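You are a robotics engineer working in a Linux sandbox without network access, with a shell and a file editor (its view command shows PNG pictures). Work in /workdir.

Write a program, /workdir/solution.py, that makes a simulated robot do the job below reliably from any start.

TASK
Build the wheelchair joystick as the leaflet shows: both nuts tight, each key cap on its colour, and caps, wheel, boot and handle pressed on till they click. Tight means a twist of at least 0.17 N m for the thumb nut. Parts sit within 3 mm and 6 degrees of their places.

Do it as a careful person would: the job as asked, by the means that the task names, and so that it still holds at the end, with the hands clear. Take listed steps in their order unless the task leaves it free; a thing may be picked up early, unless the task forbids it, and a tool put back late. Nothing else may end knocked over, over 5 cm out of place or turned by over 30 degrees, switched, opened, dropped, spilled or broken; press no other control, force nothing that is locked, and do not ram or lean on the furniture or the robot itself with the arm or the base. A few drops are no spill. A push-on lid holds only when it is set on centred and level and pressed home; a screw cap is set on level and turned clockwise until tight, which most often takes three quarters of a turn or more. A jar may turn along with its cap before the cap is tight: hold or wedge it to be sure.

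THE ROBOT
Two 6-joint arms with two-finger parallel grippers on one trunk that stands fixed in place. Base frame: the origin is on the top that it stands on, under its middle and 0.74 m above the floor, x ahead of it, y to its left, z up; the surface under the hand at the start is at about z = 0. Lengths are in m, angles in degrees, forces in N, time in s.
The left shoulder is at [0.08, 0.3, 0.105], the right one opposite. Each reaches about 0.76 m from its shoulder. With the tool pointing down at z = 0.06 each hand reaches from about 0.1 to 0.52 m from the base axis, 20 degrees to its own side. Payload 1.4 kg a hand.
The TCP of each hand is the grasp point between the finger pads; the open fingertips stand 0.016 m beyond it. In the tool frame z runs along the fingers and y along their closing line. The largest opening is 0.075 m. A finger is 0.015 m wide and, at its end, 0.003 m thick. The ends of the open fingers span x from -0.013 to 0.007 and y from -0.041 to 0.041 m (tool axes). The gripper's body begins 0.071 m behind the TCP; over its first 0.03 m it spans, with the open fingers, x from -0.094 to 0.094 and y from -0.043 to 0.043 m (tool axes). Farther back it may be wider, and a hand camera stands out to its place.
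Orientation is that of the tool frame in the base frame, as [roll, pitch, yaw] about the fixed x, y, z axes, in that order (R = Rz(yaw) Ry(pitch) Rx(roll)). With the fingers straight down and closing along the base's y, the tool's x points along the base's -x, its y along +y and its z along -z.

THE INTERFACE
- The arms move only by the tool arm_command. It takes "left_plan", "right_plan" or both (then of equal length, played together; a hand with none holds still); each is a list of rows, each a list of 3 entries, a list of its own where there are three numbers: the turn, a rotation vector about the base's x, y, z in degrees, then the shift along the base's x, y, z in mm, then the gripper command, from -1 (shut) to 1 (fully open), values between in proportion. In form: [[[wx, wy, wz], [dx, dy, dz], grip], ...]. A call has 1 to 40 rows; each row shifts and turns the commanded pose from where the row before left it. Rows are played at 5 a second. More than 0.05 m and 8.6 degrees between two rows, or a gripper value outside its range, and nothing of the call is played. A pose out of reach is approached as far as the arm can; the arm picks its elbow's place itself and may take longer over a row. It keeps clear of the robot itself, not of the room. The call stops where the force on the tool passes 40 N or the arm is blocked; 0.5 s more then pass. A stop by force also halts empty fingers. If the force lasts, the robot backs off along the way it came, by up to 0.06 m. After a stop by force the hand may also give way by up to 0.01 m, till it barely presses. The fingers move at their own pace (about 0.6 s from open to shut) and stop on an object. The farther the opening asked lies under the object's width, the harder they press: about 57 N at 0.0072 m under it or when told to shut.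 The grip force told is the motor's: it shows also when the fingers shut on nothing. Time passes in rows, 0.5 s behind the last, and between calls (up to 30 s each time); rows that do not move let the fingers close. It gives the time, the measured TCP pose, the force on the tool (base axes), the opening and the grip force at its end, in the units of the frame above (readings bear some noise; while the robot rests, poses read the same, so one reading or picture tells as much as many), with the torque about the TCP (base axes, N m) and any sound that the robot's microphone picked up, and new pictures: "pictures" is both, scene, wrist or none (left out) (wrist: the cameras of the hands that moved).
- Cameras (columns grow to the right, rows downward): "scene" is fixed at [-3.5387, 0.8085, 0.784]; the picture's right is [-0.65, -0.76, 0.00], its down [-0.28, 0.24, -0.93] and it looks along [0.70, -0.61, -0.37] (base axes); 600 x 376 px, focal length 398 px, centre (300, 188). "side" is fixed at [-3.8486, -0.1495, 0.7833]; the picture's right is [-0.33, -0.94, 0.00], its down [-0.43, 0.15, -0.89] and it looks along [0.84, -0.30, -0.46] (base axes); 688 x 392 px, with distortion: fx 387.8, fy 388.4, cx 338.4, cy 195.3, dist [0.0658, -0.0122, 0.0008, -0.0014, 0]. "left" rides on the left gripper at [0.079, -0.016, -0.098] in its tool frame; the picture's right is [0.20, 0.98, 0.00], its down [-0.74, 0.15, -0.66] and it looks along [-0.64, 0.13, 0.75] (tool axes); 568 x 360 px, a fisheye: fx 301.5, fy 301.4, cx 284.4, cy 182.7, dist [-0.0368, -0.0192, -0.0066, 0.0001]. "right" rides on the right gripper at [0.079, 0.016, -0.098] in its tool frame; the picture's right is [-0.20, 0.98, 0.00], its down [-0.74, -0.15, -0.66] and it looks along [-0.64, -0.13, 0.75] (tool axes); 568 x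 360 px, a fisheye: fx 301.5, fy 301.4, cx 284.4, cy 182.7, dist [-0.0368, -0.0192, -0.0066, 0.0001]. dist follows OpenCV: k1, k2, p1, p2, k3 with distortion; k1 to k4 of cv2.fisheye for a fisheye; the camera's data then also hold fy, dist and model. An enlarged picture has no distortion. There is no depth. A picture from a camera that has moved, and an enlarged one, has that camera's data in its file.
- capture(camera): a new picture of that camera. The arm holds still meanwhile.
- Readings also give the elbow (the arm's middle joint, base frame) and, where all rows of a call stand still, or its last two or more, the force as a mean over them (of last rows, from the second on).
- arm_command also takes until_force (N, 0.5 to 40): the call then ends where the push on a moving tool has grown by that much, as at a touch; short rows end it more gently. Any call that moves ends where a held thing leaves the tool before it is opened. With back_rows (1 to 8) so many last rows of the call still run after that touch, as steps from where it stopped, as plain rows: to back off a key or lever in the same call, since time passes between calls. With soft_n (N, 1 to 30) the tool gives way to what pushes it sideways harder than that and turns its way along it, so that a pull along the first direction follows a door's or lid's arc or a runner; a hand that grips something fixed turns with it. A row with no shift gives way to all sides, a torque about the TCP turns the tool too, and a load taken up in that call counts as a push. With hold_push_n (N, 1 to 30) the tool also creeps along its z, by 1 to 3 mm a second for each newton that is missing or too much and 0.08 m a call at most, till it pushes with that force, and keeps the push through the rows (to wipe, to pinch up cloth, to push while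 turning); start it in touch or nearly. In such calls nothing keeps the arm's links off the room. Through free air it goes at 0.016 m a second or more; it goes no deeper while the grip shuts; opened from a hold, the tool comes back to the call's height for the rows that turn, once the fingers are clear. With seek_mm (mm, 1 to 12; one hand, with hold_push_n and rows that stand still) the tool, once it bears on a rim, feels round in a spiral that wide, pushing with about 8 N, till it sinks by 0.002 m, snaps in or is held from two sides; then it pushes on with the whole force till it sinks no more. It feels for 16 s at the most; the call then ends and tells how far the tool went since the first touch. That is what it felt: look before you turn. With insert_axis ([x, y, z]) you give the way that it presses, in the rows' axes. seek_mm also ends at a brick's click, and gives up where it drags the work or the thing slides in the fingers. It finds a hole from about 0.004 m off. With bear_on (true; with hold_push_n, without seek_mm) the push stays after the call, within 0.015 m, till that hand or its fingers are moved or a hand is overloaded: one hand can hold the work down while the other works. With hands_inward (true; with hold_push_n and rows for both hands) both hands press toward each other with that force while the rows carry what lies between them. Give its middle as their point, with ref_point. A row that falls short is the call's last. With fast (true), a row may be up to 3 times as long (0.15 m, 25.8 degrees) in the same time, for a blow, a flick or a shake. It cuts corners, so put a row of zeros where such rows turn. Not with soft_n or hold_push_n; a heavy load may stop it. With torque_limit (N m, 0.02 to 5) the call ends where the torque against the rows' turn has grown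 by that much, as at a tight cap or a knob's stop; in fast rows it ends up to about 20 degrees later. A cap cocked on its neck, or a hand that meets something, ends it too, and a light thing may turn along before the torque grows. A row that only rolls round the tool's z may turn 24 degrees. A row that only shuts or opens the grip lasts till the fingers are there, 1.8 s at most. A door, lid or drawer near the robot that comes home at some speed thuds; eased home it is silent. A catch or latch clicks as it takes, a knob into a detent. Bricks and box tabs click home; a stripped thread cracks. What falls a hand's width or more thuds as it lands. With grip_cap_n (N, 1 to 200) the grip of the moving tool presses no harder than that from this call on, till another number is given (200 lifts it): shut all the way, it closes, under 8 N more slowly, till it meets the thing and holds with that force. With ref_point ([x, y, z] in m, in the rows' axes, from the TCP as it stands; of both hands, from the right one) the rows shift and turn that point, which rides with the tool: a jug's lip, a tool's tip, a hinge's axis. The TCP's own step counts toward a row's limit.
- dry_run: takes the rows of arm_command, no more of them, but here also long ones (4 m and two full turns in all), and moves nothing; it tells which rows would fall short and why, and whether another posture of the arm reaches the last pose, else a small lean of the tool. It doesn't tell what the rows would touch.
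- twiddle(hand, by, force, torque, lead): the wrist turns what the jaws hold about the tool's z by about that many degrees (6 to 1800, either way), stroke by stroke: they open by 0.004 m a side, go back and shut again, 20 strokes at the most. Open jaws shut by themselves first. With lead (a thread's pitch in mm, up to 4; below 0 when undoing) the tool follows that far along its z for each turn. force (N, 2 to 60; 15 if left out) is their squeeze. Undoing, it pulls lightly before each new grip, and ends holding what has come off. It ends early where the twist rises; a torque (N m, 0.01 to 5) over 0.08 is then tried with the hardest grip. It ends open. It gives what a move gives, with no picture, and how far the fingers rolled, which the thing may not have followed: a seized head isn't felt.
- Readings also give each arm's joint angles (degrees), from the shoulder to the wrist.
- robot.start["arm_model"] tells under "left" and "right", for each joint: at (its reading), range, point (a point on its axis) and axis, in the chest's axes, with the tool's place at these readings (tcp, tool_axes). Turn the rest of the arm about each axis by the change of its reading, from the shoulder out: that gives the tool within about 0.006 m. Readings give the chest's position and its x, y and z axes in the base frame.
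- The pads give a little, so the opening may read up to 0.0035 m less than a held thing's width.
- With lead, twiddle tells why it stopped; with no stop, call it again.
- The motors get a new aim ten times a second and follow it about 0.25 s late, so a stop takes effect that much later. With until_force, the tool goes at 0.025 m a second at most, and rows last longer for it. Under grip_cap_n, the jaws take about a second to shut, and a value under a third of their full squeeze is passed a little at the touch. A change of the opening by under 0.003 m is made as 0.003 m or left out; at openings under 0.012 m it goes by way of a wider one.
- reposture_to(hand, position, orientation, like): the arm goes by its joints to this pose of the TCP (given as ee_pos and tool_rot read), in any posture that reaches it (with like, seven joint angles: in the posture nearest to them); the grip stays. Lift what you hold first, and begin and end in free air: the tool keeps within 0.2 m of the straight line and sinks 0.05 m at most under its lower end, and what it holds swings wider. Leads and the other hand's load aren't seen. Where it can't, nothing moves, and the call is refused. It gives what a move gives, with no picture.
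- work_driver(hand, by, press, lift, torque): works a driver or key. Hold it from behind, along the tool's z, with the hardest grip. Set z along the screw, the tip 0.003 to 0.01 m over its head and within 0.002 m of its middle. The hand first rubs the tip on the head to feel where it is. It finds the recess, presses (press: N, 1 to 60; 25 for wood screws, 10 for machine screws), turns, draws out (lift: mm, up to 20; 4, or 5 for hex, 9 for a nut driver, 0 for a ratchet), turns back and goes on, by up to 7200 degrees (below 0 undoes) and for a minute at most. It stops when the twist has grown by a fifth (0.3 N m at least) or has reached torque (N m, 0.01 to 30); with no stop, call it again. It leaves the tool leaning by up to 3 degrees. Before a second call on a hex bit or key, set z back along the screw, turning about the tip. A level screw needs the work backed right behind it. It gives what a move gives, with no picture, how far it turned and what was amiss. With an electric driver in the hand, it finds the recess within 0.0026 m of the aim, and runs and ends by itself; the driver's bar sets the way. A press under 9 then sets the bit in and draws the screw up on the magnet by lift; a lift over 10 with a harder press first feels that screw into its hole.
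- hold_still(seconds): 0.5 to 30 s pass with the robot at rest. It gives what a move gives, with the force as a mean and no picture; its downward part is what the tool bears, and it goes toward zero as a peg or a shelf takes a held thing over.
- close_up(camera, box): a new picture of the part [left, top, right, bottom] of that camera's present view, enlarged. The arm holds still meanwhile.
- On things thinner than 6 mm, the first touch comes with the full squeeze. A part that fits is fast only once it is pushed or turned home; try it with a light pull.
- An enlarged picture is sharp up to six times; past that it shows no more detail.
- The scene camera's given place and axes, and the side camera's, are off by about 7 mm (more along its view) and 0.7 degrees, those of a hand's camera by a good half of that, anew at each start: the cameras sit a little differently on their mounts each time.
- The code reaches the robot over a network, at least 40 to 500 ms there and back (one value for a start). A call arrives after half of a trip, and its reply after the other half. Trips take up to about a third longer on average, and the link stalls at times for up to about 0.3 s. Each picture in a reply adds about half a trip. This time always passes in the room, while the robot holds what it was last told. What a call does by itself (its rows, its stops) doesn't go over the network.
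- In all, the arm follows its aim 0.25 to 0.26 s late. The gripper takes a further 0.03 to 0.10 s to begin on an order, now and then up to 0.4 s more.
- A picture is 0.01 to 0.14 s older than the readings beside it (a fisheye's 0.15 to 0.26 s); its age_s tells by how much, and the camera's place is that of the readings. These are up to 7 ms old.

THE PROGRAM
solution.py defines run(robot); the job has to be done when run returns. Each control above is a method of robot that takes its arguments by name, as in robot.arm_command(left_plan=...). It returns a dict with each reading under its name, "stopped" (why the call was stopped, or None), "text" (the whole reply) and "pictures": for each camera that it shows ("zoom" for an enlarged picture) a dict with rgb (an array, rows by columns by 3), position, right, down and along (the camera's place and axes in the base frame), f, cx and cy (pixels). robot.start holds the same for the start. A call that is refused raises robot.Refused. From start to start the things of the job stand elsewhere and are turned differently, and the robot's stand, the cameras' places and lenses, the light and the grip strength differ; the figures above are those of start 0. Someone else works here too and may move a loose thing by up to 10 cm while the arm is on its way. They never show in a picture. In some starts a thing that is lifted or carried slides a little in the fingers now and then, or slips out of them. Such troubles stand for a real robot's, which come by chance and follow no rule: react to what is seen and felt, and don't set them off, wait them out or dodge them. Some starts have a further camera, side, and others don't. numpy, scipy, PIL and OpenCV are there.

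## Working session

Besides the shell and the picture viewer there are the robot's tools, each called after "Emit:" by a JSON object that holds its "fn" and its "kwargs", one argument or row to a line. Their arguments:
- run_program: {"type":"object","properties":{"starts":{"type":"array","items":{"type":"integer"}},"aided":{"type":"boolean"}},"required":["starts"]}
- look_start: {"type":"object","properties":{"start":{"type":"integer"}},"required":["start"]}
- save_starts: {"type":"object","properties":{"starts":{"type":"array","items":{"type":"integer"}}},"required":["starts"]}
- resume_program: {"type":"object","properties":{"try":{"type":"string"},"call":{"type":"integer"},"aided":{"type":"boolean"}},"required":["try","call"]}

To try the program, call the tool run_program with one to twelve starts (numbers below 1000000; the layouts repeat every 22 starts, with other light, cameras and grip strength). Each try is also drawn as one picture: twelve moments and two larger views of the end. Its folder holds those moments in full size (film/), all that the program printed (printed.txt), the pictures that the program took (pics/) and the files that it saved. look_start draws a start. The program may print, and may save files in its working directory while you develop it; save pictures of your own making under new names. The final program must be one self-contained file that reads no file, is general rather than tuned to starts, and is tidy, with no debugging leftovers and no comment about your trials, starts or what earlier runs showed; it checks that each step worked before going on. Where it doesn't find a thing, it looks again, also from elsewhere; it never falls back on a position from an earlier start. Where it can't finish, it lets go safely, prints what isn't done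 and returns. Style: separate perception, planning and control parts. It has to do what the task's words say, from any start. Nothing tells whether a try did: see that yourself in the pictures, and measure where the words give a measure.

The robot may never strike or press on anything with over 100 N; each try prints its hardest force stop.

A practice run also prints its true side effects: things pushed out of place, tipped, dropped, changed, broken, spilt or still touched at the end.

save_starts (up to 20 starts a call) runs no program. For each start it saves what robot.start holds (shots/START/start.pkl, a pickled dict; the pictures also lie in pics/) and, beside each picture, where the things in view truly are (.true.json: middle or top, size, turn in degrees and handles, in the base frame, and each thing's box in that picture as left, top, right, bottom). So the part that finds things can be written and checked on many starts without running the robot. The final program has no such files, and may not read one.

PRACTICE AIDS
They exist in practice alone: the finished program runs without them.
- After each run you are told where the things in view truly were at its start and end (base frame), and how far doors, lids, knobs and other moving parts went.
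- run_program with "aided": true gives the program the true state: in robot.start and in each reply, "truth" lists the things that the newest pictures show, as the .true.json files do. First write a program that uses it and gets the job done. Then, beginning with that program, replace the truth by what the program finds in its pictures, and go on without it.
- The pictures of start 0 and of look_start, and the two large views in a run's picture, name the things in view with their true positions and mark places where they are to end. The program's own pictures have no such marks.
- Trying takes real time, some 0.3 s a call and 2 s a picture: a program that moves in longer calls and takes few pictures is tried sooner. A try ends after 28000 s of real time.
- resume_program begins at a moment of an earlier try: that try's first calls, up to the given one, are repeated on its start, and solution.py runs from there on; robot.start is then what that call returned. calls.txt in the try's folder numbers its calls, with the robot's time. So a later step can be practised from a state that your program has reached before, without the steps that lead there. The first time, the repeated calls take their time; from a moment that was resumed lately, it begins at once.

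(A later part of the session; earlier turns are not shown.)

```bash
cd /workdir && cat src/e_finding.py src/e_world.py
```

```text
# ======================================================================================================================
# Perception: finding the parts
# ======================================================================================================================

CELL = 2.5 * MM
WORK_AREA = np.array([(-0.06, -0.92), (0.76, 0.74)])


class Thing:
    """A part on the table. It is built once it is in its seat, and lost while its place is not known."""

    def __init__(self, kind, frame, lost=False):
        self.kind, self.pose, self.built, self.lost = kind, frame, kind is CASE, lost

    def lose(self, frame):
        """Notes that the thing got away near a pose. The case takes along what is built on it."""
        self.lost = True
        if self.kind is not CASE:
            self.pose, self.built = frame, False

    @property
    def body(self):
        return self.kind.pieces, self.pose

    @property
    def middle(self):
        return apply(self.pose, (self.kind.low + self.kind.high) / 2)

    def covers(self, points, margin=0.0):
        """Which points lie in the thing's box, widened by a margin."""
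        local = apply(inverse(self.pose), points)
        return np.all((local > self.kind.low - margin) & (local < self.kind.high + margin), axis=-1)


class Chart:
    """The table as a set of pictures shows it, drawn from above on a grid."""

    def __init__(self, pictures, blinds, area=WORK_AREA):
        self.pictures, self.low = pictures, area[0]
        self.places = np.stack(np.meshgrid(*(np.arange(a, b, CELL) for a, b in area.T), indexing="ij"), axis=-1)
        self.clear = [self.clear_view(picture, blinds) for picture in pictures]
        self.levels = {}

    @staticmethod
    def clear_view(picture, blinds):
        """A coarse mask of the pixels that show neither the hand nor one of the blinds."""
        grid = np.mgrid[2:picture.size[0]:4, 2:picture.size[1]:4].T
        pixels = grid.reshape(-1, 2)
        depth = first_hits(picture.riders + blinds, picture.camera[:3, 3], picture.rays(pixels))[0]
        mask = (np.isinf(depth) & picture.inside(pixels, 0)).reshape(grid.shape[:2]).astype(np.uint8)
        return cv2.erode(mask, np.ones((3, 3))) > 0

    def samples(self, height):
        """For each picture: the cells that it shows at a height, their pixels, and how much they count."""
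        places = np.c_[self.places.reshape(-1, 2), np.full(self.places[..., 0].size, height)]
        for picture, clear in zip(self.pictures, self.clear):
            eye = picture.camera[:3, 3]
            squares = np.sum((places - eye) ** 2, axis=1)
            cells = np.flatnonzero(squares < (2.3 * (eye[2] - height)) ** 2)
            pixels = picture.pixels(places[cells])
            keep = picture.inside(pixels)
            cells, pixels = cells[keep], pixels[keep].round().astype(int)
            keep = clear[tuple(np.minimum(pixels[:, ::-1] // 4, np.array(clear.shape) - 1).T)]
            yield picture, cells[keep], tuple(pixels[keep, ::-1].T), (0.06 / squares[cells[keep]]) ** 2

    def level(self, height):
        """Each cell's mean colour at a height; cells that no picture shows look like bare table."""
        if height not in self.levels:
            total, weight = np.zeros((self.places[..., 0].size, 3)), np.full((self.places[..., 0].size, 1), 1e-6)
            for picture, cells, pixels, weights in self.samples(height):
                total[cells] += (picture.colours[pixels] - OPPONENT @ TABLE) * weights[:, None]
                weight[cells, 0] += weights
            self.levels[height] = (total / weight).reshape(*self.places.shape[:2], 3).astype(np.float32)
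        return self.levels[height]

    def bare(self):
        """Which cells were seen as bare table, and which were seen at all."""
        votes, views = np.zeros((2, self.places[..., 0].size))
        for picture, cells, pixels, _ in self.samples(0.0):
            votes[cells] += picture.table_top()[pixels]
            views[cells] += 1
        return (votes > 0.3 * views).reshape(self.places.shape[:2]), (views > 0).reshape(self.places.shape[:2])

    def candidates(self, kind, count):
        """The poses at which the chart looks most like a part, each with its likeness."""
        stride = 2 if kind.high[0] > 0.015 else 1
        image = cv2.blur(self.level(kind.level), (stride, stride))[::stride, ::stride]
        layers = cv2.split(image)
        energy = sum(layer ** 2 for layer in layers)
        best, best_yaw = np.full(energy.shape, -9.0), np.zeros(energy.shape)
        colours, weights = top_view(kind, stride * CELL)
        for yaw in np.arange(0, max(kind.period, 1), 7.5 if kind.long else 18):
            spin = cv2.getRotationMatrix2D((len(weights) // 2,) * 2, float(yaw), 1)
            pattern, mask = (cv2.warpAffine(layer, spin, weights.shape) for layer in (colours, weights))
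            mask /= mask.sum()
            pattern -= np.tensordot(mask, pattern, 2)
            shared = sum(cv2.filter2D(layer, -1, pattern[..., c] * mask) for c, layer in enumerate(layers))
            variance = cv2.filter2D(energy, -1, mask) - sum(cv2.filter2D(layer, -1, mask) ** 2 for layer in layers)
            likeness = (2 * shared - variance) / np.sum(pattern ** 2 * mask[..., None])
            best_yaw[likeness > best] = yaw
            best = np.maximum(best, likeness)
        peaks = np.argwhere((best == cv2.dilate(best, np.ones((9, 9)))) & (best > 0.15))
        peaks = sorted(map(tuple, peaks), key=lambda peak: -best[peak])[:count]
        return [(flat_pose(*self.places[::stride, ::stride][peak], best_yaw[peak]), best[peak]) for peak in peaks]


@functools.lru_cache(maxsize=None)
def top_view(kind, cell):
    """A part's colours from above as they differ from the table's, and weights for it and for a ring round it."""
    half = int(np.linalg.norm(kind.corners[:, :2], axis=1).max() / cell) + 8
    side = (np.arange(4 * (2 * half + 1)) - 1.5 - 4 * half) * cell / 4
    places = np.stack(np.meshgrid(side, side, [0], indexing="ij"), axis=-1).reshape(-1, 3)
    pieces = [piece for piece in kind.pieces if piece.points[:, 2].min() < kind.level + 8 * MM]
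    eye = np.array([0, 0, 5.0])
    depth, colours, _ = first_hits([(pieces, np.eye(4))], eye, unit(places - eye))
    layers = np.c_[(colours - TABLE) @ OPPONENT.T, np.isfinite(depth)].astype(np.float32)
    layers = cv2.resize(layers.reshape(len(side), len(side), 4), (2 * half + 1,) * 2, interpolation=cv2.INTER_AREA)
    inside = layers[..., 3]
    gap = 1 + int(kind.level / (7 * MM))
    outer, inner = (cv2.dilate(inside, cv2.getStructuringElement(cv2.MORPH_ELLIPSE, (2 * k + 1,) * 2))
                    for k in (gap + 3, gap))
    return cv2.GaussianBlur(layers[..., :3], (0, 0), 0.8), inside + (outer - inner) * inside.sum() / (outer - inner).sum()


def best_views(pictures, frame, kind, count):
    """The nearest pictures that show a part."""
    points = apply(frame, np.r_[kind.box * 0.6, [(kind.low + kind.high) / 2]])
    rated = []
    for picture in pictures:
        eye = picture.camera[:3, 3]
        seen = picture.inside(picture.pixels(points), 6)
        seen &= np.isinf(first_hits(picture.riders, eye, unit(points - eye))[0])
        if seen.mean() > 0.5 and np.linalg.norm(points[-1] - eye) < 0.6:
            rated.append((np.linalg.norm(points[-1] - eye) / seen.mean(), picture))
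    return [picture for _, picture in sorted(rated, key=lambda entry: entry[0])[:count]]


def verify(pictures, kind, frame, others):
    """Fits a part near a rough pose, and turned end for end if that may be so."""
    views = best_views(pictures, frame, kind, 5)
    starts = [frame, nudge(frame, (0, 0, np.pi, 0, 0, 0))] if kind.period == 360 else [frame]
    searches = np.array([16, 12, 9, 6, 4, 3, 2, 1.5][0 if kind.high[2] > 0.03 else 3:]) * MM
    fits = [fit_outline(views, kind.pieces, start, (0.5, 0.5, 8, 8, 8, 3), others, searches) for start in starts]
    return max(fits, key=lambda fit: fit.length)


def find(chart, kinds, known):
    """The best supported sighting of a part, in any of its ways to rest, that is none of the known things."""
    best = (0.9, None)
    for kind in kinds:
        for frame, likeness in chart.candidates(kind, 6):
            if likeness + 0.9 <= best[0] or any(thing.covers((*frame[:2, 3], thing.middle[2])) for thing in known):
                continue
            fit = verify(chart.pictures, kind, frame, [thing.body for thing in known])
            log("   candidate", kind.name, frame[:3, 3] / MM, likeness, fit.support, fit.length / MM, fit.pose[2, 3] / MM)  # DEBUG
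            if fit.good(0.35) and likeness + fit.support > best[0]:
                best = likeness + fit.support, Thing(kind, fit.pose)
    return best[1]


def refit(picture, kind, frame, others, spread=None):
    """Fits a part that stands level within some millimetres of a pose. Only a long part shows its height well."""
    spread = spread or (0.3, 0.3, 3, 4, 4, 1.0 if kind.long else 0.3)
    searches = np.array([6, 4, 2, 1, 0.6][0 if spread[3] > 2 else 2:]) * MM
    return fit_outline([picture], kind.pieces, levelled(frame), spread, others + picture.riders, searches)


def refit_in_hand(picture, kind, hold, others):
    """A held part's pose in the tool's frame: close to where it was, unless it has clearly slid between the pads."""
    def fitted(start, spread, searches):
        fit = fit_outline([picture], kind.pieces, picture.tool @ start, spread, others + [picture.hand],
                          np.array(searches) * MM, picture.tool)
        fit.pose = inverse(picture.tool) @ fit.pose
        return fit

    firm = fitted(hold, (0.2, 0.4, 0.4, 0.8, 0.3, 0.8 if kind.long else 0.3), (2, 1, 0.6))
    starts = [shift(x * MM, 0, z * MM) @ about("y", pitch) @ hold
              for x, z, pitch in ((0, 0, 0), (-4, 0, 0), (4, 0, 0), (0, 5, 0), (0, 0, -8), (0, 0, 8))]
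    slid = max((fitted(start, (0.2, 5, 0.4, 4, 0.3, 4), (5, 3, 2, 1, 0.6)) for start in starts),
               key=lambda fit: fit.support)
    log("   in hand", kind.name, "firm", step_between(hold, firm.pose) / U, firm.support, "slid", step_between(hold, slid.pose) / U, slid.support)  # DEBUG
    return slid if slid.support > firm.support + 0.15 else firm


def find_spigot(picture, pieces, seat, others):
    """The seat's pose as the pin on it shows it."""
    fit = fit_outline([picture], pieces, seat, (0.01, 0.01, 0.01, 1.2, 1.2, 0.1), others + picture.riders,
                      np.array([2.5, 1.5, 1, 0.6]) * MM)
    log("   spigot", step_between(seat, fit.pose)[3:] / MM, fit.support, fit.weakest, fit.length / MM); show(picture, pieces, fit)  # DEBUG
    return fit.pose if fit.good(0.5, 8 * MM) else seat


def merged(things):
    """One kind made of several things as they stand, in the frame of the first."""
    pieces = [Piece(apply(inverse(things[0].pose) @ thing.pose, piece.points) / MM, piece.colour, piece.traced)
              for thing in things for piece in thing.kind.pieces]
    return Kind("joystick", pieces, 360, [], 43 if any(thing.kind is COVER for thing in things) else 15)


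def rest_on_table(thing, pictures, others):
    """Fits a thing again now that the table's height is known well."""
    views = best_views(pictures, thing.pose, thing.kind, 6)
    place = thing.pose[:3, 3]
    if views:
        place = views[0].on_level(views[0].pixels(place), 0.0)[0]
    thing.pose = fit_outline(views, thing.kind.pieces, flat_pose(*place[:2], yaw_of(thing.pose)),
                             (0.05, 0.05, 5, 4, 4, 0.3), others, np.array([4, 3, 2, 1.5]) * MM).pose


def anchors_of(things, pictures):
    """Points of known height on the parts, with the ray to them in every picture that shows them well."""
    anchors = []
    for thing in things:
        kind, others = thing.kind, [other.body for other in things if other is not thing]
        ends = (-0.06, 0.06) if kind.long else (0.0,)
        marks = np.array([(x, 0, kind.level) for x in ends])
        rays = [[] for _ in marks]
        for picture in best_views(pictures, thing.pose, kind, 12):
            fit = fit_outline([picture], kind.pieces, thing.pose, (0.2, 0.2, 0.3, 1.5, 1.5, 0.5), others,
                              np.array([2, 1.5, 1]) * MM)
            for mark, own in zip(apply(fit.pose, marks), rays):
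                if fit.good(0.7, 25 * MM) and picture.inside(picture.pixels(mark), 12)[0]:
                    own.append((pictures.index(picture), unit(apply(inverse(picture.camera), mark))))
        anchors += [((*mark[:2], kind.level), own) for mark, own in zip(apply(thing.pose, marks), rays) if len(own) > 1]
    return anchors


WALL_GAP = 20 * MM


class World:
    """What is known of the table top."""

    def __init__(self, arms):
        self.arms, self.things = arms, []
        post = [Piece(lathe([(55, 0), (55, 600)], sides=12), DARK, False)]
        self.mast = (post, np.eye(4))
        self.pedestals = {arm.name: ([Piece(lathe([(38, 0), (50, 85), (50, 125), (35, 160)], sides=12), DARK, False)],
                                     shift(*arm.linkage.base[:2])) for arm in arms}
        self.leaflet = []
        self.places = self.bare = None
        self.edges = np.array([(1.0, 0.0, -2.0)])

    @property
    def fixtures(self):
        return [self.mast, *self.pedestals.values(), *self.leaflet]

    @property
    def built(self):
        return sorted((thing for thing in self.things if thing.built), key=lambda thing: thing.kind is not CASE)

    @property
    def loose(self):
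        return [thing for thing in self.things if not thing.built and not thing.lost]

    def bodies(self, *but):
        return [thing.body for thing in self.built + self.loose if thing not in but]

    def part(self, kind):
        return next(thing for thing in self.things if thing.kind.upright is kind)

    def group(self, thing):
        """What moves along with a thing."""
        return self.built if thing.built else [thing]

    def move(self, thing, frame):
        change = frame @ inverse(thing.pose)
        for moved in self.group(thing):
            moved.pose = change @ moved.pose

    def obstacles(self, arm, ignore=()):
        others = [(hand_model(round(OPEN / MM)), other.tool) for other in self.arms if other is not arm]
        return self.fixtures + others + self.bodies(*(self.group(arm.held) if arm.held else ()), *ignore)

    def footprint(self, thing, margin=0.0):
        return thing.covers(np.dstack([self.places, np.full(self.places.shape[:2], thing.middle[2])]), margin)

    def learn_table(self, chart):
        """Notes where the table top is bare but for the parts, and the edges beyond which there may be a wall."""
        bare, seen = chart.bare()
        self.places = chart.places
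        for thing in self.built + self.loose:
            bare |= self.footprint(thing, 6 * MM + 0.7 * min(thing.kind.high[2], 0.04)) & seen
        broad = cv2.morphologyEx(cv2.medianBlur(bare.astype(np.uint8), 5), cv2.MORPH_OPEN, np.ones((9, 9)))
        patch = cv2.connectedComponents(broad)[1]
        self.bare = patch == 1 + np.bincount(patch.ravel())[1:].argmax()
        edges = ConvexHull(self.places[self.bare]).equations
        self.edges = edges[edges[:, 0] > -0.5]

    def wall_gap(self, points):
        return WALL_GAP - (points[:, :2] @ self.edges[:, :2].T + self.edges[:, 2]).max()

    def free_space(self, ignore=()):
        """A function that tells how far points on the table are from anything on it and from its edge."""
        free = self.bare.copy()
        for thing in self.built + self.loose:
            if thing not in ignore:
                free &= ~self.footprint(thing)
        room = cv2.distanceTransform(np.pad(free, 1).astype(np.uint8), cv2.DIST_L2, 5) * CELL

        def room_at(points):
            cells = np.clip((points[..., :2] - self.places[0, 0]) / CELL + 1.5, 0, np.array(room.shape) - 1).astype(int)
            return room[cells[..., 0], cells[..., 1]]

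        return room_at


def find_leaflet(landmarks):
    """The leaning leaflet, as a wedge that surely holds it, from the landmarks printed on it."""
    points = landmarks[(landmarks[:, 2] > 0.015) & (landmarks[:, 2] < 0.28) & (landmarks[:, 0] > 0.1)
                       & (np.linalg.norm(landmarks[:, :2], axis=1) < 1.0)]
    lean, best = np.tan(LEAFLET_LEAN * DEG), (12, None)
    for yaw in np.arange(0, 360, 0.5):
        local = apply(about("z", -yaw), points)
        depth = local[:, 1] - lean * local[:, 2]
        together = np.abs(depth - depth[:, None]) < 6 * MM
        count = (together & (depth > 0.1)).sum(1)
        if len(points) and count.max() > best[0]:
            on = together[count.argmax()]
            best = count.max(), (yaw, np.median(depth[on]), np.sort(local[on, 0]))
    if best[1] is None:
        return []
    yaw, depth, sideways = best[1]
    middle = np.median(sideways)
    sideways = sideways[np.abs(sideways - middle) < 0.75 * LEAFLET_WIDTH]
    low, high = sideways[1] - 0.01, sideways[-2] + 0.01
    ends = np.array([min(low, high - LEAFLET_WIDTH), max(high, low + LEAFLET_WIDTH)]) / MM
    wedge = Piece([(x, y, z) for x in ends for y, z in ((-3, 0), (133, 268), (196, 0))], PALE, False)
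    return [([wedge], about("z", yaw) @ shift(y=depth))]
```

```bash
cd /workdir && cat src/f_planning.py src/f_planning2.py src/g_control.py
```

```text
# ======================================================================================================================
# Planning: where a hand can be, and how it gets there
# ======================================================================================================================

TRAVEL_HEIGHT = 0.15
CARRY_HEIGHTS = (0.05, 0.08, 0.11)
LIMB_RADIUS = 0.045


def stance(arm, bearing, radius, height, lean=0.0, sway=0.0, roll=0.0):
    """A tool pose round an arm's base. The bearing counts toward the other arm, the roll away from it."""
    inward = -np.sign(arm.linkage.base[1])
    return (flat_pose(*arm.linkage.base[:2], bearing * inward, height) @ shift(radius) @ about("y", -lean)
            @ about("x", sway) @ DOWN @ about("z", roll * inward))


def reach(arm, tool, margin=2.0):
    """The motor angles for a tool pose, or None if a joint would come near its end or the elbow near straight."""
    angles = arm.calibration.motor_angles(tool)
    if angles is None or angles[2] < arm.linkage.crank + (7 + 3 * margin) * DEG:
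        return None
    low, high = arm.linkage.limits.T
    return angles if np.all((angles > low + margin * DEG) & (angles < high - margin * DEG)) else None


def straight(arm, start, end):
    """Motor angles along a straight line of the tool, or None if any of it is out of reach."""
    step = step_between(start, end)
    count = int(max(np.linalg.norm(step[3:]) / (12 * MM), np.linalg.norm(step[:3]) / (4 * DEG))) + 1
    path = [reach(arm, nudge(start, step * k / count), 0.0) for k in range(1, count + 1)]
    return None if any(angles is None for angles in path) else path


def least_gap(points, obstacles):
    middle = points.mean(0)
    size = np.linalg.norm(points - middle, axis=1).max()
    least = 0.05
    for pieces, frame in obstacles:
        local, centre = apply(inverse(frame), points), apply(inverse(frame), middle)
        for piece in pieces:
            if np.linalg.norm(centre - piece.centre) - piece.radius - size < least:
                near = local[np.linalg.norm(local - piece.centre, axis=1) < piece.radius + least]
                if len(near):
                    least = min(least, piece.gap(near).min())
    return least


def clearance(world, arm, angles, points, ignore=()):
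    """How far the arm, and these points that ride with its tool, are from everything but the table."""
    tool, joints, axes = arm.linkage.joints(angles + arm.calibration.error(angles))
    tool, joints = arm.calibration.foot @ tool, apply(arm.calibration.foot, joints)
    obstacles, points = world.obstacles(arm, ignore), apply(tool, points)
    links = np.r_[np.linspace(joints[2], joints[3], 6),
                  [joints[4], joints[4] + 0.06 * axes[4], apply(tool, (-0.044, 0, -0.125))]]
    limbs = [piece.gap(apply(inverse(frame), links)).min() for (piece,), frame in world.fixtures
             if piece is not world.pedestals[arm.name][0][0]] + [world.wall_gap(links[3:])]
    return min(least_gap(points, obstacles), world.wall_gap(points), min(limbs) - LIMB_RADIUS)


def raised(arm, tool, height=TRAVEL_HEIGHT):
    """The highest pose straight above the tool's that the arm reaches, up to a height."""
    best = tool
    for rise in np.arange(0.01, height - tool[2, 3] + 0.005, 0.01):
        if reach(arm, shift(z=rise) @ tool) is None:
            break
        best = shift(z=rise) @ tool
    return best


def way_out(world, arm, margin):
    """Motor angles that take a hand which stands right by the leaflet along the sheet, away from its middle."""
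    points = arm.outline_points()
    for (wedge,), frame in world.leaflet:
        side = np.sign(apply(inverse(frame), arm.aimed[:3, 3])[0] - wedge.centre[0])
        for length in np.arange(0, 0.25, 0.02):
            goal = pose(frame[:3, 0] * side * length) @ arm.aimed
            if least_gap(apply(goal, points), world.leaflet) > margin:
                return straight(arm, arm.aimed, goal) if length else None
    return None


def ways_over(arm, goal, height):
    """Paths of motor angles up to a height, across and down to a goal, each with the part that goes across."""
    top, over = raised(arm, arm.aimed, height), raised(arm, goal, height)
    up, down = straight(arm, arm.aimed, top) or [arm.aim_angles], straight(arm, over, goal)
    first, last = up[-1], reach(arm, over, 0.5)
    if down is None or last is None:
        return
    ways = [[first, last]]
    for swing, hub in itertools.product((0, 25, -25), ((0.22, 0.15, 5), (0.16, 0.21, 22))):
        folded = arm.linkage.angles(stance(arm, 0, *hub))[1:5]
        ways.append([first, *(np.r_[end[0] + swing * DEG, folded, end[5]] for end in (first, last)), last])
    for way in ways if height == TRAVEL_HEIGHT else ways[:1]:
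        across = [angles for a, b in zip(way, way[1:])
                  for angles in np.linspace(a, b, 2 + int(np.abs(b - a).max() / (4 * DEG)))]
        yield up + across + down, across


def routes(world, arm, goal, margin):
    """Paths of motor angles that take the tool to a goal, the better ones first. A load is carried low if it can be."""
    points, tight = arm.outline_points(), []
    low = CARRY_HEIGHTS if arm.held and not any(thing.lost for thing in world.things) else ()
    for height in (*low, TRAVEL_HEIGHT):
        for path, across in ways_over(arm, goal, height):
            gaps = [min(clearance(world, arm, angles, points),
                        apply(arm.calibration.true_tool(angles), points)[:, 2].min() - 10 * MM) for angles in across]
            if min(gaps) >= margin:
                yield path
            elif height == TRAVEL_HEIGHT and min(gaps) > min(1 * MM, gaps[0] - 2 * MM):
                tight.append((np.mean(np.minimum(gaps, margin)) + min(gaps), path))
    yield from (path for _, path in sorted(tight, key=lambda entry: -entry[0]))


def turning(arm, start, axis, degrees, drop=0.0, step=6.0):
    """Motor angles that turn the tool clockwise from a pose about an upright axis through a point, sinking as it goes."""
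    path = [reach(arm, pose(axis - (0, 0, drop * share)) @ about("z", -degrees * share) @ pose(-axis) @ start, 0.0)
            for share in np.linspace(0, 1, 2 + int(abs(degrees) / step))]
    if any(angles is None for angles in path):
        raise Setback("a turn of the hand is out of reach")
    return path


HOVER = 16 * MM
LEANS = (0, 12, 22, 32, 40, -15, -28, -38)
RIGHTING_LEANS = (33, -33, 26, -26)


class Grasp:
    """A way for an arm to take a thing: the tool's pose in the thing's frame, and the fingers' opening."""

    def __init__(self, arm, kind, grip, yaw, lean, spare=22 * MM):
        self.arm, self.grip, self.yaw, self.lean = arm, grip, yaw, lean
        self.tool = grip.tool(yaw, lean)
        self.opening = min(grip.width + spare, OPEN)
        self.rise = kind.high[2] - grip.tips[2] + HOVER

    def righted(self, kind):
        """The same grasp of a lying part, in the frame of the part as it stands."""
        result = copy.copy(self)
        result.tool = inverse(kind.rest) @ self.tool
        return result


def above(tool, rise):
    """The pose from which the hand comes down to a tool pose; a leaning hand comes in part along its fingers."""
    way = unit((0, 0, 1) - tool[:3, 2])
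    return pose(way * rise / way[2]) @ tool


def hand_room(world, grasp, tool, ignore):
    """The least clearance of a hand that comes down to a pose; negative if it cannot get there."""
    heights = (0, grasp.rise / 3, grasp.rise, grasp.rise + 8 * MM)
    stages = [reach(grasp.arm, above(tool, height)) for height in heights]
    if any(angles is None for angles in stages):
        return -1.0
    points = hand_points(grasp.opening)
    room = apply(tool, points[points[:, 2] < -20 * MM])[:, 2].min() - 2 * MM
    for angles in stages[:3]:
        if room > 0:
            room = min(room, clearance(world, grasp.arm, angles, points, ignore))
    return room


def grasp_cost(world, thing, grasp, frame, ignore=()):
    """What speaks against taking a thing, or setting it down, in this way at a place; infinite if it cannot be done."""
    tool = frame @ grasp.tool
    room = hand_room(world, grasp, tool, [thing, *ignore])
    if room < 2.5 * MM:
        return np.inf
    angles = reach(grasp.arm, tool)
    stretch = max(1 - (angles[2] - grasp.arm.linkage.crank) / (35 * DEG), 0)
    return 3 * max(1 - room / (14 * MM), 0) ** 2 + abs(grasp.lean) / 25 + (angles[5] / (130 * DEG)) ** 2 + 2 * stretch


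def grasps_for(world, thing, arms, leans=LEANS, yaws=None, ignore=()):
    """The possible grasps of a thing where it stands, each with its cost, the best first."""
    rated, kind = [], thing.kind
    for arm, (rank, grip), lean in itertools.product(arms, enumerate(kind.grips), leans):
        for yaw in yaws or grip.yaws:
            for spare, penalty in ((22 * MM, 0), (12 * MM, 0.7)):
                grasp = Grasp(arm, kind, grip, yaw, lean, spare)
                cost = grasp_cost(world, thing, grasp, thing.pose, ignore)
                rated.append((cost + penalty + 0.3 * rank, grasp))
                if cost < 1 + abs(lean) / 25:
                    break
    return sorted((entry for entry in rated if entry[0] < np.inf), key=lambda entry: entry[0])


def around(arm, bearing, radius, yaw=0.0):
    """A level pose on the table round an arm's base, turned by a yaw from pointing straight away from it."""
    return flat_pose(*arm.linkage.base[:2], bearing) @ flat_pose(radius, 0, yaw)


def polar(arm, frame):
    """A pose's bearing and radius round an arm's base, and its yaw from pointing straight away from it."""
    x, y = frame[:2, 3] - arm.linkage.base[:2]
    bearing = np.arctan2(y, x) / DEG
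    return bearing, np.hypot(x, y), wrap(yaw_of(frame) - bearing)


def seating_yaws(step):
    """The hand's yaws in a part's frame with which it can be seated."""
    return [yaw for yaw in step.kind.grips[0].yaws if not step.kind.period or (yaw - step.yaw) % step.kind.period == 0]


def can_seat_from(world, arm, thing, step, frame):
    """Whether the arm could take a step's part well from a place, in a grasp with which it can be seated."""
    grasps = (Grasp(arm, step.kind, step.kind.grips[0], yaw, 0) for yaw in seating_yaws(step))
    return any(grasp_cost(world, thing, grasp, frame) < 2.5 for grasp in grasps)


def aligned(hold, step):
    """The hold of a part that repeats as it turns, renamed so that the hand has the step's yaw in the part's frame."""
    off = yaw_of(inverse(hold) @ DOWN) - step.yaw
    return hold @ about("z", off - (wrap(off, step.kind.period) if step.kind.period else 0))


def bench_allows(world, arm, frame):
    """Whether the arm can do every step with the case at this place."""
    _, radius, yaw = polar(arm, frame)
    if not 0.255 < radius < 0.325 or abs(yaw) > 27:
        return False
    works = [(x * MM, 0.064, roll) for x in STUDS for roll in (-95, -45, 0, 45, 95)] + [(0.03, 0.155, 0)]
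    for x, height, roll in works:
        angles = reach(arm, levelled(frame) @ flat_pose(x, 0, roll, height - frame[2, 3]) @ DOWN)
        if angles is None or clearance(world, arm, angles, hand_points(0.04), world.things) < 12 * MM:
            return False
    return True


def room_round(room_at, kind, frame):
    return room_at(apply(frame, kind.skin[::2])).min()


def benches(world, arm):
    """Places at which to build, each with what speaks against it, the best first."""
    room_at, rated = world.free_space(world.built), []
    for bearing, radius, yaw in itertools.product(range(-75, 80, 3), (0.275, 0.29, 0.305), (0, -10, 10, -20, 20)):
        frame = around(arm, bearing, radius, yaw)
        room = room_round(room_at, CASE, frame)
        if room > 16 * MM:
            cost = 6 * max(1 - room / (65 * MM), 0) ** 2 + (yaw / 25) ** 2 + max(bearing - 20, 0) / 60
            rated.append((cost + abs(radius - 0.29) * 8, frame))
    return sorted(rated, key=lambda entry: entry[0])


def spots(world, arm, thing, kind):
    """Free places from which the arm can take a part well, each with what speaks against it, the best first."""
    room_at, rated = world.free_space(world.group(thing)), []
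    for bearing, radius in itertools.product(range(-100, 100, 4), np.arange(0.22, 0.41, 0.02)):
        place = around(arm, bearing, radius)
        if room_at(place[:3, 3]) < 25 * MM:
            continue
        for yaw in range(-180, 180, 20):
            frame = place @ about("z", yaw)
            room = room_round(room_at, kind, frame)
            if room > (13 if kind.long else 16) * MM:
                cost = 4 * max(1 - room / (55 * MM), 0) ** 2 + ((radius - 0.3) / 0.09) ** 2
                cost += 0.7 * distance(frame, thing.pose) + ((yaw / 70) ** 2 if kind.period == 360 else 0)
                rated.append((cost, frame))
    return sorted(rated, key=lambda entry: entry[0])


def best_place(world, thing, grasp, places, allows=None):
    """Of the rated places, the best at which a thing in this grasp can be set down, with its cost."""
    best, tried = (np.inf, None), 0
    for cost, frame in places:
        if cost >= best[0] or tried > 25:
            break
        angles = reach(grasp.arm, frame @ grasp.tool, 5.0)
        if angles is not None and cost + (angles[5] / (130 * DEG)) ** 2 < best[0]:
            tried += 1
            total = cost + grasp_cost(world, thing, grasp, frame)
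            if total < best[0] and (allows is None or allows(frame)):
                best = total, frame
    return best


def transfers(world, thing, kind, places, allows=None):
    """Ways to take a thing with either arm and set it down as the given kind: grasp, grasp as set down, and place."""
    leans = LEANS if kind is thing.kind else RIGHTING_LEANS
    for lean_set in (leans[:1], leans[1:]) if kind is thing.kind else (leans,):
        options = []
        for cost, grasp in grasps_for(world, thing, world.arms, lean_set)[:40]:
            if len(options) >= 4:
                break
            setting = grasp if kind is thing.kind else grasp.righted(thing.kind)
            total, frame = best_place(world, thing, setting, places, allows)
            if frame is not None:
                options.append((cost + total, grasp, setting, frame))
        yield from (option[1:] for option in sorted(options, key=lambda option: option[0]))


def blocker_of(world, thing):
    """A loose neighbour without which a thing could be taken."""
    for other in sorted(world.loose, key=lambda other: distance(other.pose, thing.pose)):
        if other is not thing and distance(other.pose, thing.pose) < 0.2:
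            if grasps_for(world, thing, world.arms, ignore=[other]):
                return other
    return None


# ======================================================================================================================
# Control: moving one arm
# ======================================================================================================================

class Arm:
    """One arm with its gripper and camera. Poses given to it and read from it are true ones, not the motors'."""

    def __init__(self, robot, name):
        self.robot, self.name, self.reply = robot, name, robot.start
        self.linkage = Linkage(robot.start["arm_model"][name], np.array(robot.start["chest position"]))
        self.lens = Picture(robot.start["pictures"][name])
        self.calibration = Calibration(self.linkage, inverse(self.told) @ self.lens.told)
        self.aim, self.opening, self.pushed = self.told, OPEN, 0.0
        self.held = self.hold = None
        self.parked, self.sounds = False, ""

    def read(self, what):
        return np.array(self.reply[f"{self.name}_{what}"], float)

    @property
    def told(self):
        return pose(self.read("ee_pos"), Rotation.from_euler("xyz", self.read("tool_rot"), degrees=True).as_matrix())

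    @property
    def width(self):
        return max(float(self.read("width")), 0.0)

    @property
    def angles(self):
        return self.linkage.angles(self.told)

    @property
    def tool(self):
        return self.calibration.true_tool(self.angles)

    @property
    def aim_angles(self):
        return self.linkage.angles(self.aim)

    @property
    def aimed(self):
        return self.calibration.true_tool(self.aim_angles)

    @property
    def load(self):
        """Where the held part is."""
        return self.tool @ self.hold

    def outline_points(self):
        points = hand_points(max(self.width, self.opening))
        return np.r_[points, apply(self.hold, self.held.kind.skin)] if self.held else points

    def note(self, reply):
        """Keeps a reply's readings. Tells why the move ended early, if it did."""
        self.reply, self.parked = reply, False
        self.sounds += str(reply.get("heard", ""))
        log(self.name, "reply", note(self))  # DEBUG
        trouble = reply["stopped"] or next((key for key in reply if "out of reach" in key), None)
        if trouble:
            self.aim, self.pushed = self.told, 0.0
        if self.held and self.width < 0.4 * self.held.kind.grips[0].width:
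            thing, self.held = self.held, None
            thing.lose(self.load)
            raise Setback(f"the {thing.kind.name} slipped out of the fingers")
        return trouble

    def rows(self, aims):
        steps = (step_between(a, b) for a, b in zip([self.aim, *aims], aims))
        return [[(step[:3] / DEG).tolist(), (step[3:] / MM).tolist(), 2 * self.opening / OPEN - 1] for step in steps]

    def can_follow(self, path):
        """Asks the robot whether a path of motor angles keeps clear of the robot itself."""
        picks = np.unique(np.linspace(0, len(path) - 1, 30).round().astype(int))
        reply = self.robot.dry_run(**{f"{self.name}_plan": self.rows([self.linkage.tool(path[k]) for k in picks])})
        log("dry", reply["text"][:200])  # DEBUG
        return "would fall short" not in reply["text"]

    def play(self, aims, **options):
        """Plays one row for each motor pose."""
        for first in range(0, len(aims), 40):
            reply = self.robot.arm_command(**{f"{self.name}_plan": self.rows(aims[first:first + 40])}, **options)
            self.aim = aims[first:first + 40][-1]
            trouble = self.note(reply)
            if trouble:
                return trouble
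        return None

    def follow(self, path, pace=1.0, rest=3):
        """Follows a path of motor angles, starting and ending gently, then rests for some rows."""
        path = np.array([self.aim_angles] + list(path))
        tools = [self.linkage.tool(angles) for angles in path]
        steps = np.array([step_between(a, b) for a, b in zip(tools, tools[1:])])
        lengths = np.maximum(np.linalg.norm(steps[:, 3:], axis=1) / 0.03, np.linalg.norm(steps[:, :3], axis=1) / 0.12)
        marks = np.r_[0, np.cumsum(lengths / pace + 1e-9)]
        ramp = [0.25, 0.5, 0.75] if marks[-1] > 2 else []
        rows = np.r_[ramp, np.ones(int(np.ceil(max(marks[-1] - 2 * sum(ramp), 0)))), ramp[::-1]]
        times = np.cumsum(rows) / rows.sum() * marks[-1]
        aims = [self.linkage.tool(np.array([np.interp(t, marks, column) for column in path.T])) for t in times]
        return self.play(aims + aims[-1:] * rest)

    def slide(self, goal, pace=0.35):
        """Moves the tool's aim in a straight line."""
        path = straight(self, self.aimed, goal)
        if path is None:
            raise Setback("a straight move is out of reach")
        if self.follow(path, pace):
            raise Setback("the hand was stopped")

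    def guide(self, goal):
        """Moves the tool by what it lacks to a pose, which makes up for how it trails its aim."""
        self.slide(nudge(self.aimed, step_between(self.tool, goal)))

    def settle(self, goal, sideways, upward=1.5 * MM):
        """Brings the tool to a pose, judged at the fingertips or under the held part. Tells how much too high it is."""
        points = apply(self.hold, self.held.kind.box[::2]) if self.held else np.array([(0, 0, 16 * MM)])
        self.guide(goal)
        for left in range(5, -1, -1):
            miss = apply(goal, points) - apply(self.tool, points)
            log("   miss", miss.mean(0) / MM, np.linalg.norm(miss[:, :2], axis=1).max() / MM)  # DEBUG
            there = np.linalg.norm(miss[:, :2], axis=1).max() < sideways and abs(miss[:, 2].mean()) < upward
            if there or not left or self.tool[2, 3] - self.aimed[2, 3] > 8 * MM:
                return -miss[:, 2].mean()
            self.slide(nudge(self.aimed, np.r_[0, 0, step_between(self.tool, goal)[2], miss.mean(0)]))

    def lift(self, rise):
        """Draws the hand up and back along its fingers; at the end of its reach it also draws in."""
        inward = unit((self.linkage.base - self.aimed[:3, 3]) * (1, 1, 0))
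        rise = np.clip(TRAVEL_HEIGHT - self.aimed[2, 3], 0, rise)
        goals = (pose(inward * drawn) @ above(self.aimed, rise) for drawn in np.arange(0, 0.08, 0.005))
        self.slide(next((goal for goal in goals if straight(self, self.aimed, goal)), self.aimed))

    def push(self, angles, force, rest=2):
        """Ramps to a straight downward push with the arm in a posture."""
        count = 1 + int(max((force - self.pushed) / 4, (self.pushed - force) / 8))
        aims = [self.linkage.tool(self.calibration.pushing(angles, level))
                for level in np.linspace(self.pushed, force, count + 1)[1:]]
        self.pushed = force
        return self.play(aims + aims[-1:] * rest)

    def twist(self, path, torque):
        """Follows a path under the present push till the twist rises. Tells whether it did."""
        aims = [self.linkage.tool(self.calibration.pushing(angles, self.pushed)) for angles in path]
        return self.play(aims + aims[-1:] * 2, torque_limit=torque)

    def ease(self, path):
        """Takes the push off, at the posture of a path that the arm has got to."""
        self.push(min(path, key=lambda angles: abs(angles[5] - self.angles[5])), 0, 1)

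    def shut(self, force=FULL_GRIP):
        self.opening = 0.0
        self.play([self.aim] * 2, grip_cap_n=force)

    def open(self, opening):
        """Lets go of what is held, and opens the fingers."""
        self.held, self.opening = None, min(opening, OPEN)
        self.play([self.aim] * 2, grip_cap_n=FULL_GRIP)

    def snap(self, points=None):
        """A picture from the hand's camera: the whole view, or enlarged round some points."""
        box = None
        if points is not None:
            self.lens.camera = self.tool @ self.calibration.mount
            pixels = np.clip(self.lens.pixels(points), 0, self.lens.size)
            low, high = pixels.min(0) - 20, pixels.max(0) + 20
            side = max((high - low).max(), 90)
            if side < 300:
                corner = np.clip((low + high - side) / 2, 0, self.lens.size - side - 1)
                box = [int(value) for value in np.r_[corner, corner + side]]
        if box is None:
            picture = Picture(self.robot.capture(camera=self.name)["pictures"][self.name])
        else:
            picture = Picture(self.robot.close_up(camera=self.name, box=box)["pictures"]["zoom"])
        picture.calibration, picture.opening, picture.told_tool = self.calibration, self.width, self.told
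        picture.load = (self.held.kind.pieces, self.hold) if self.held else None
        self.calibration.place(picture)
        if self.calibration.table_colour is not None:
            weigh_light(picture)
        return picture
```

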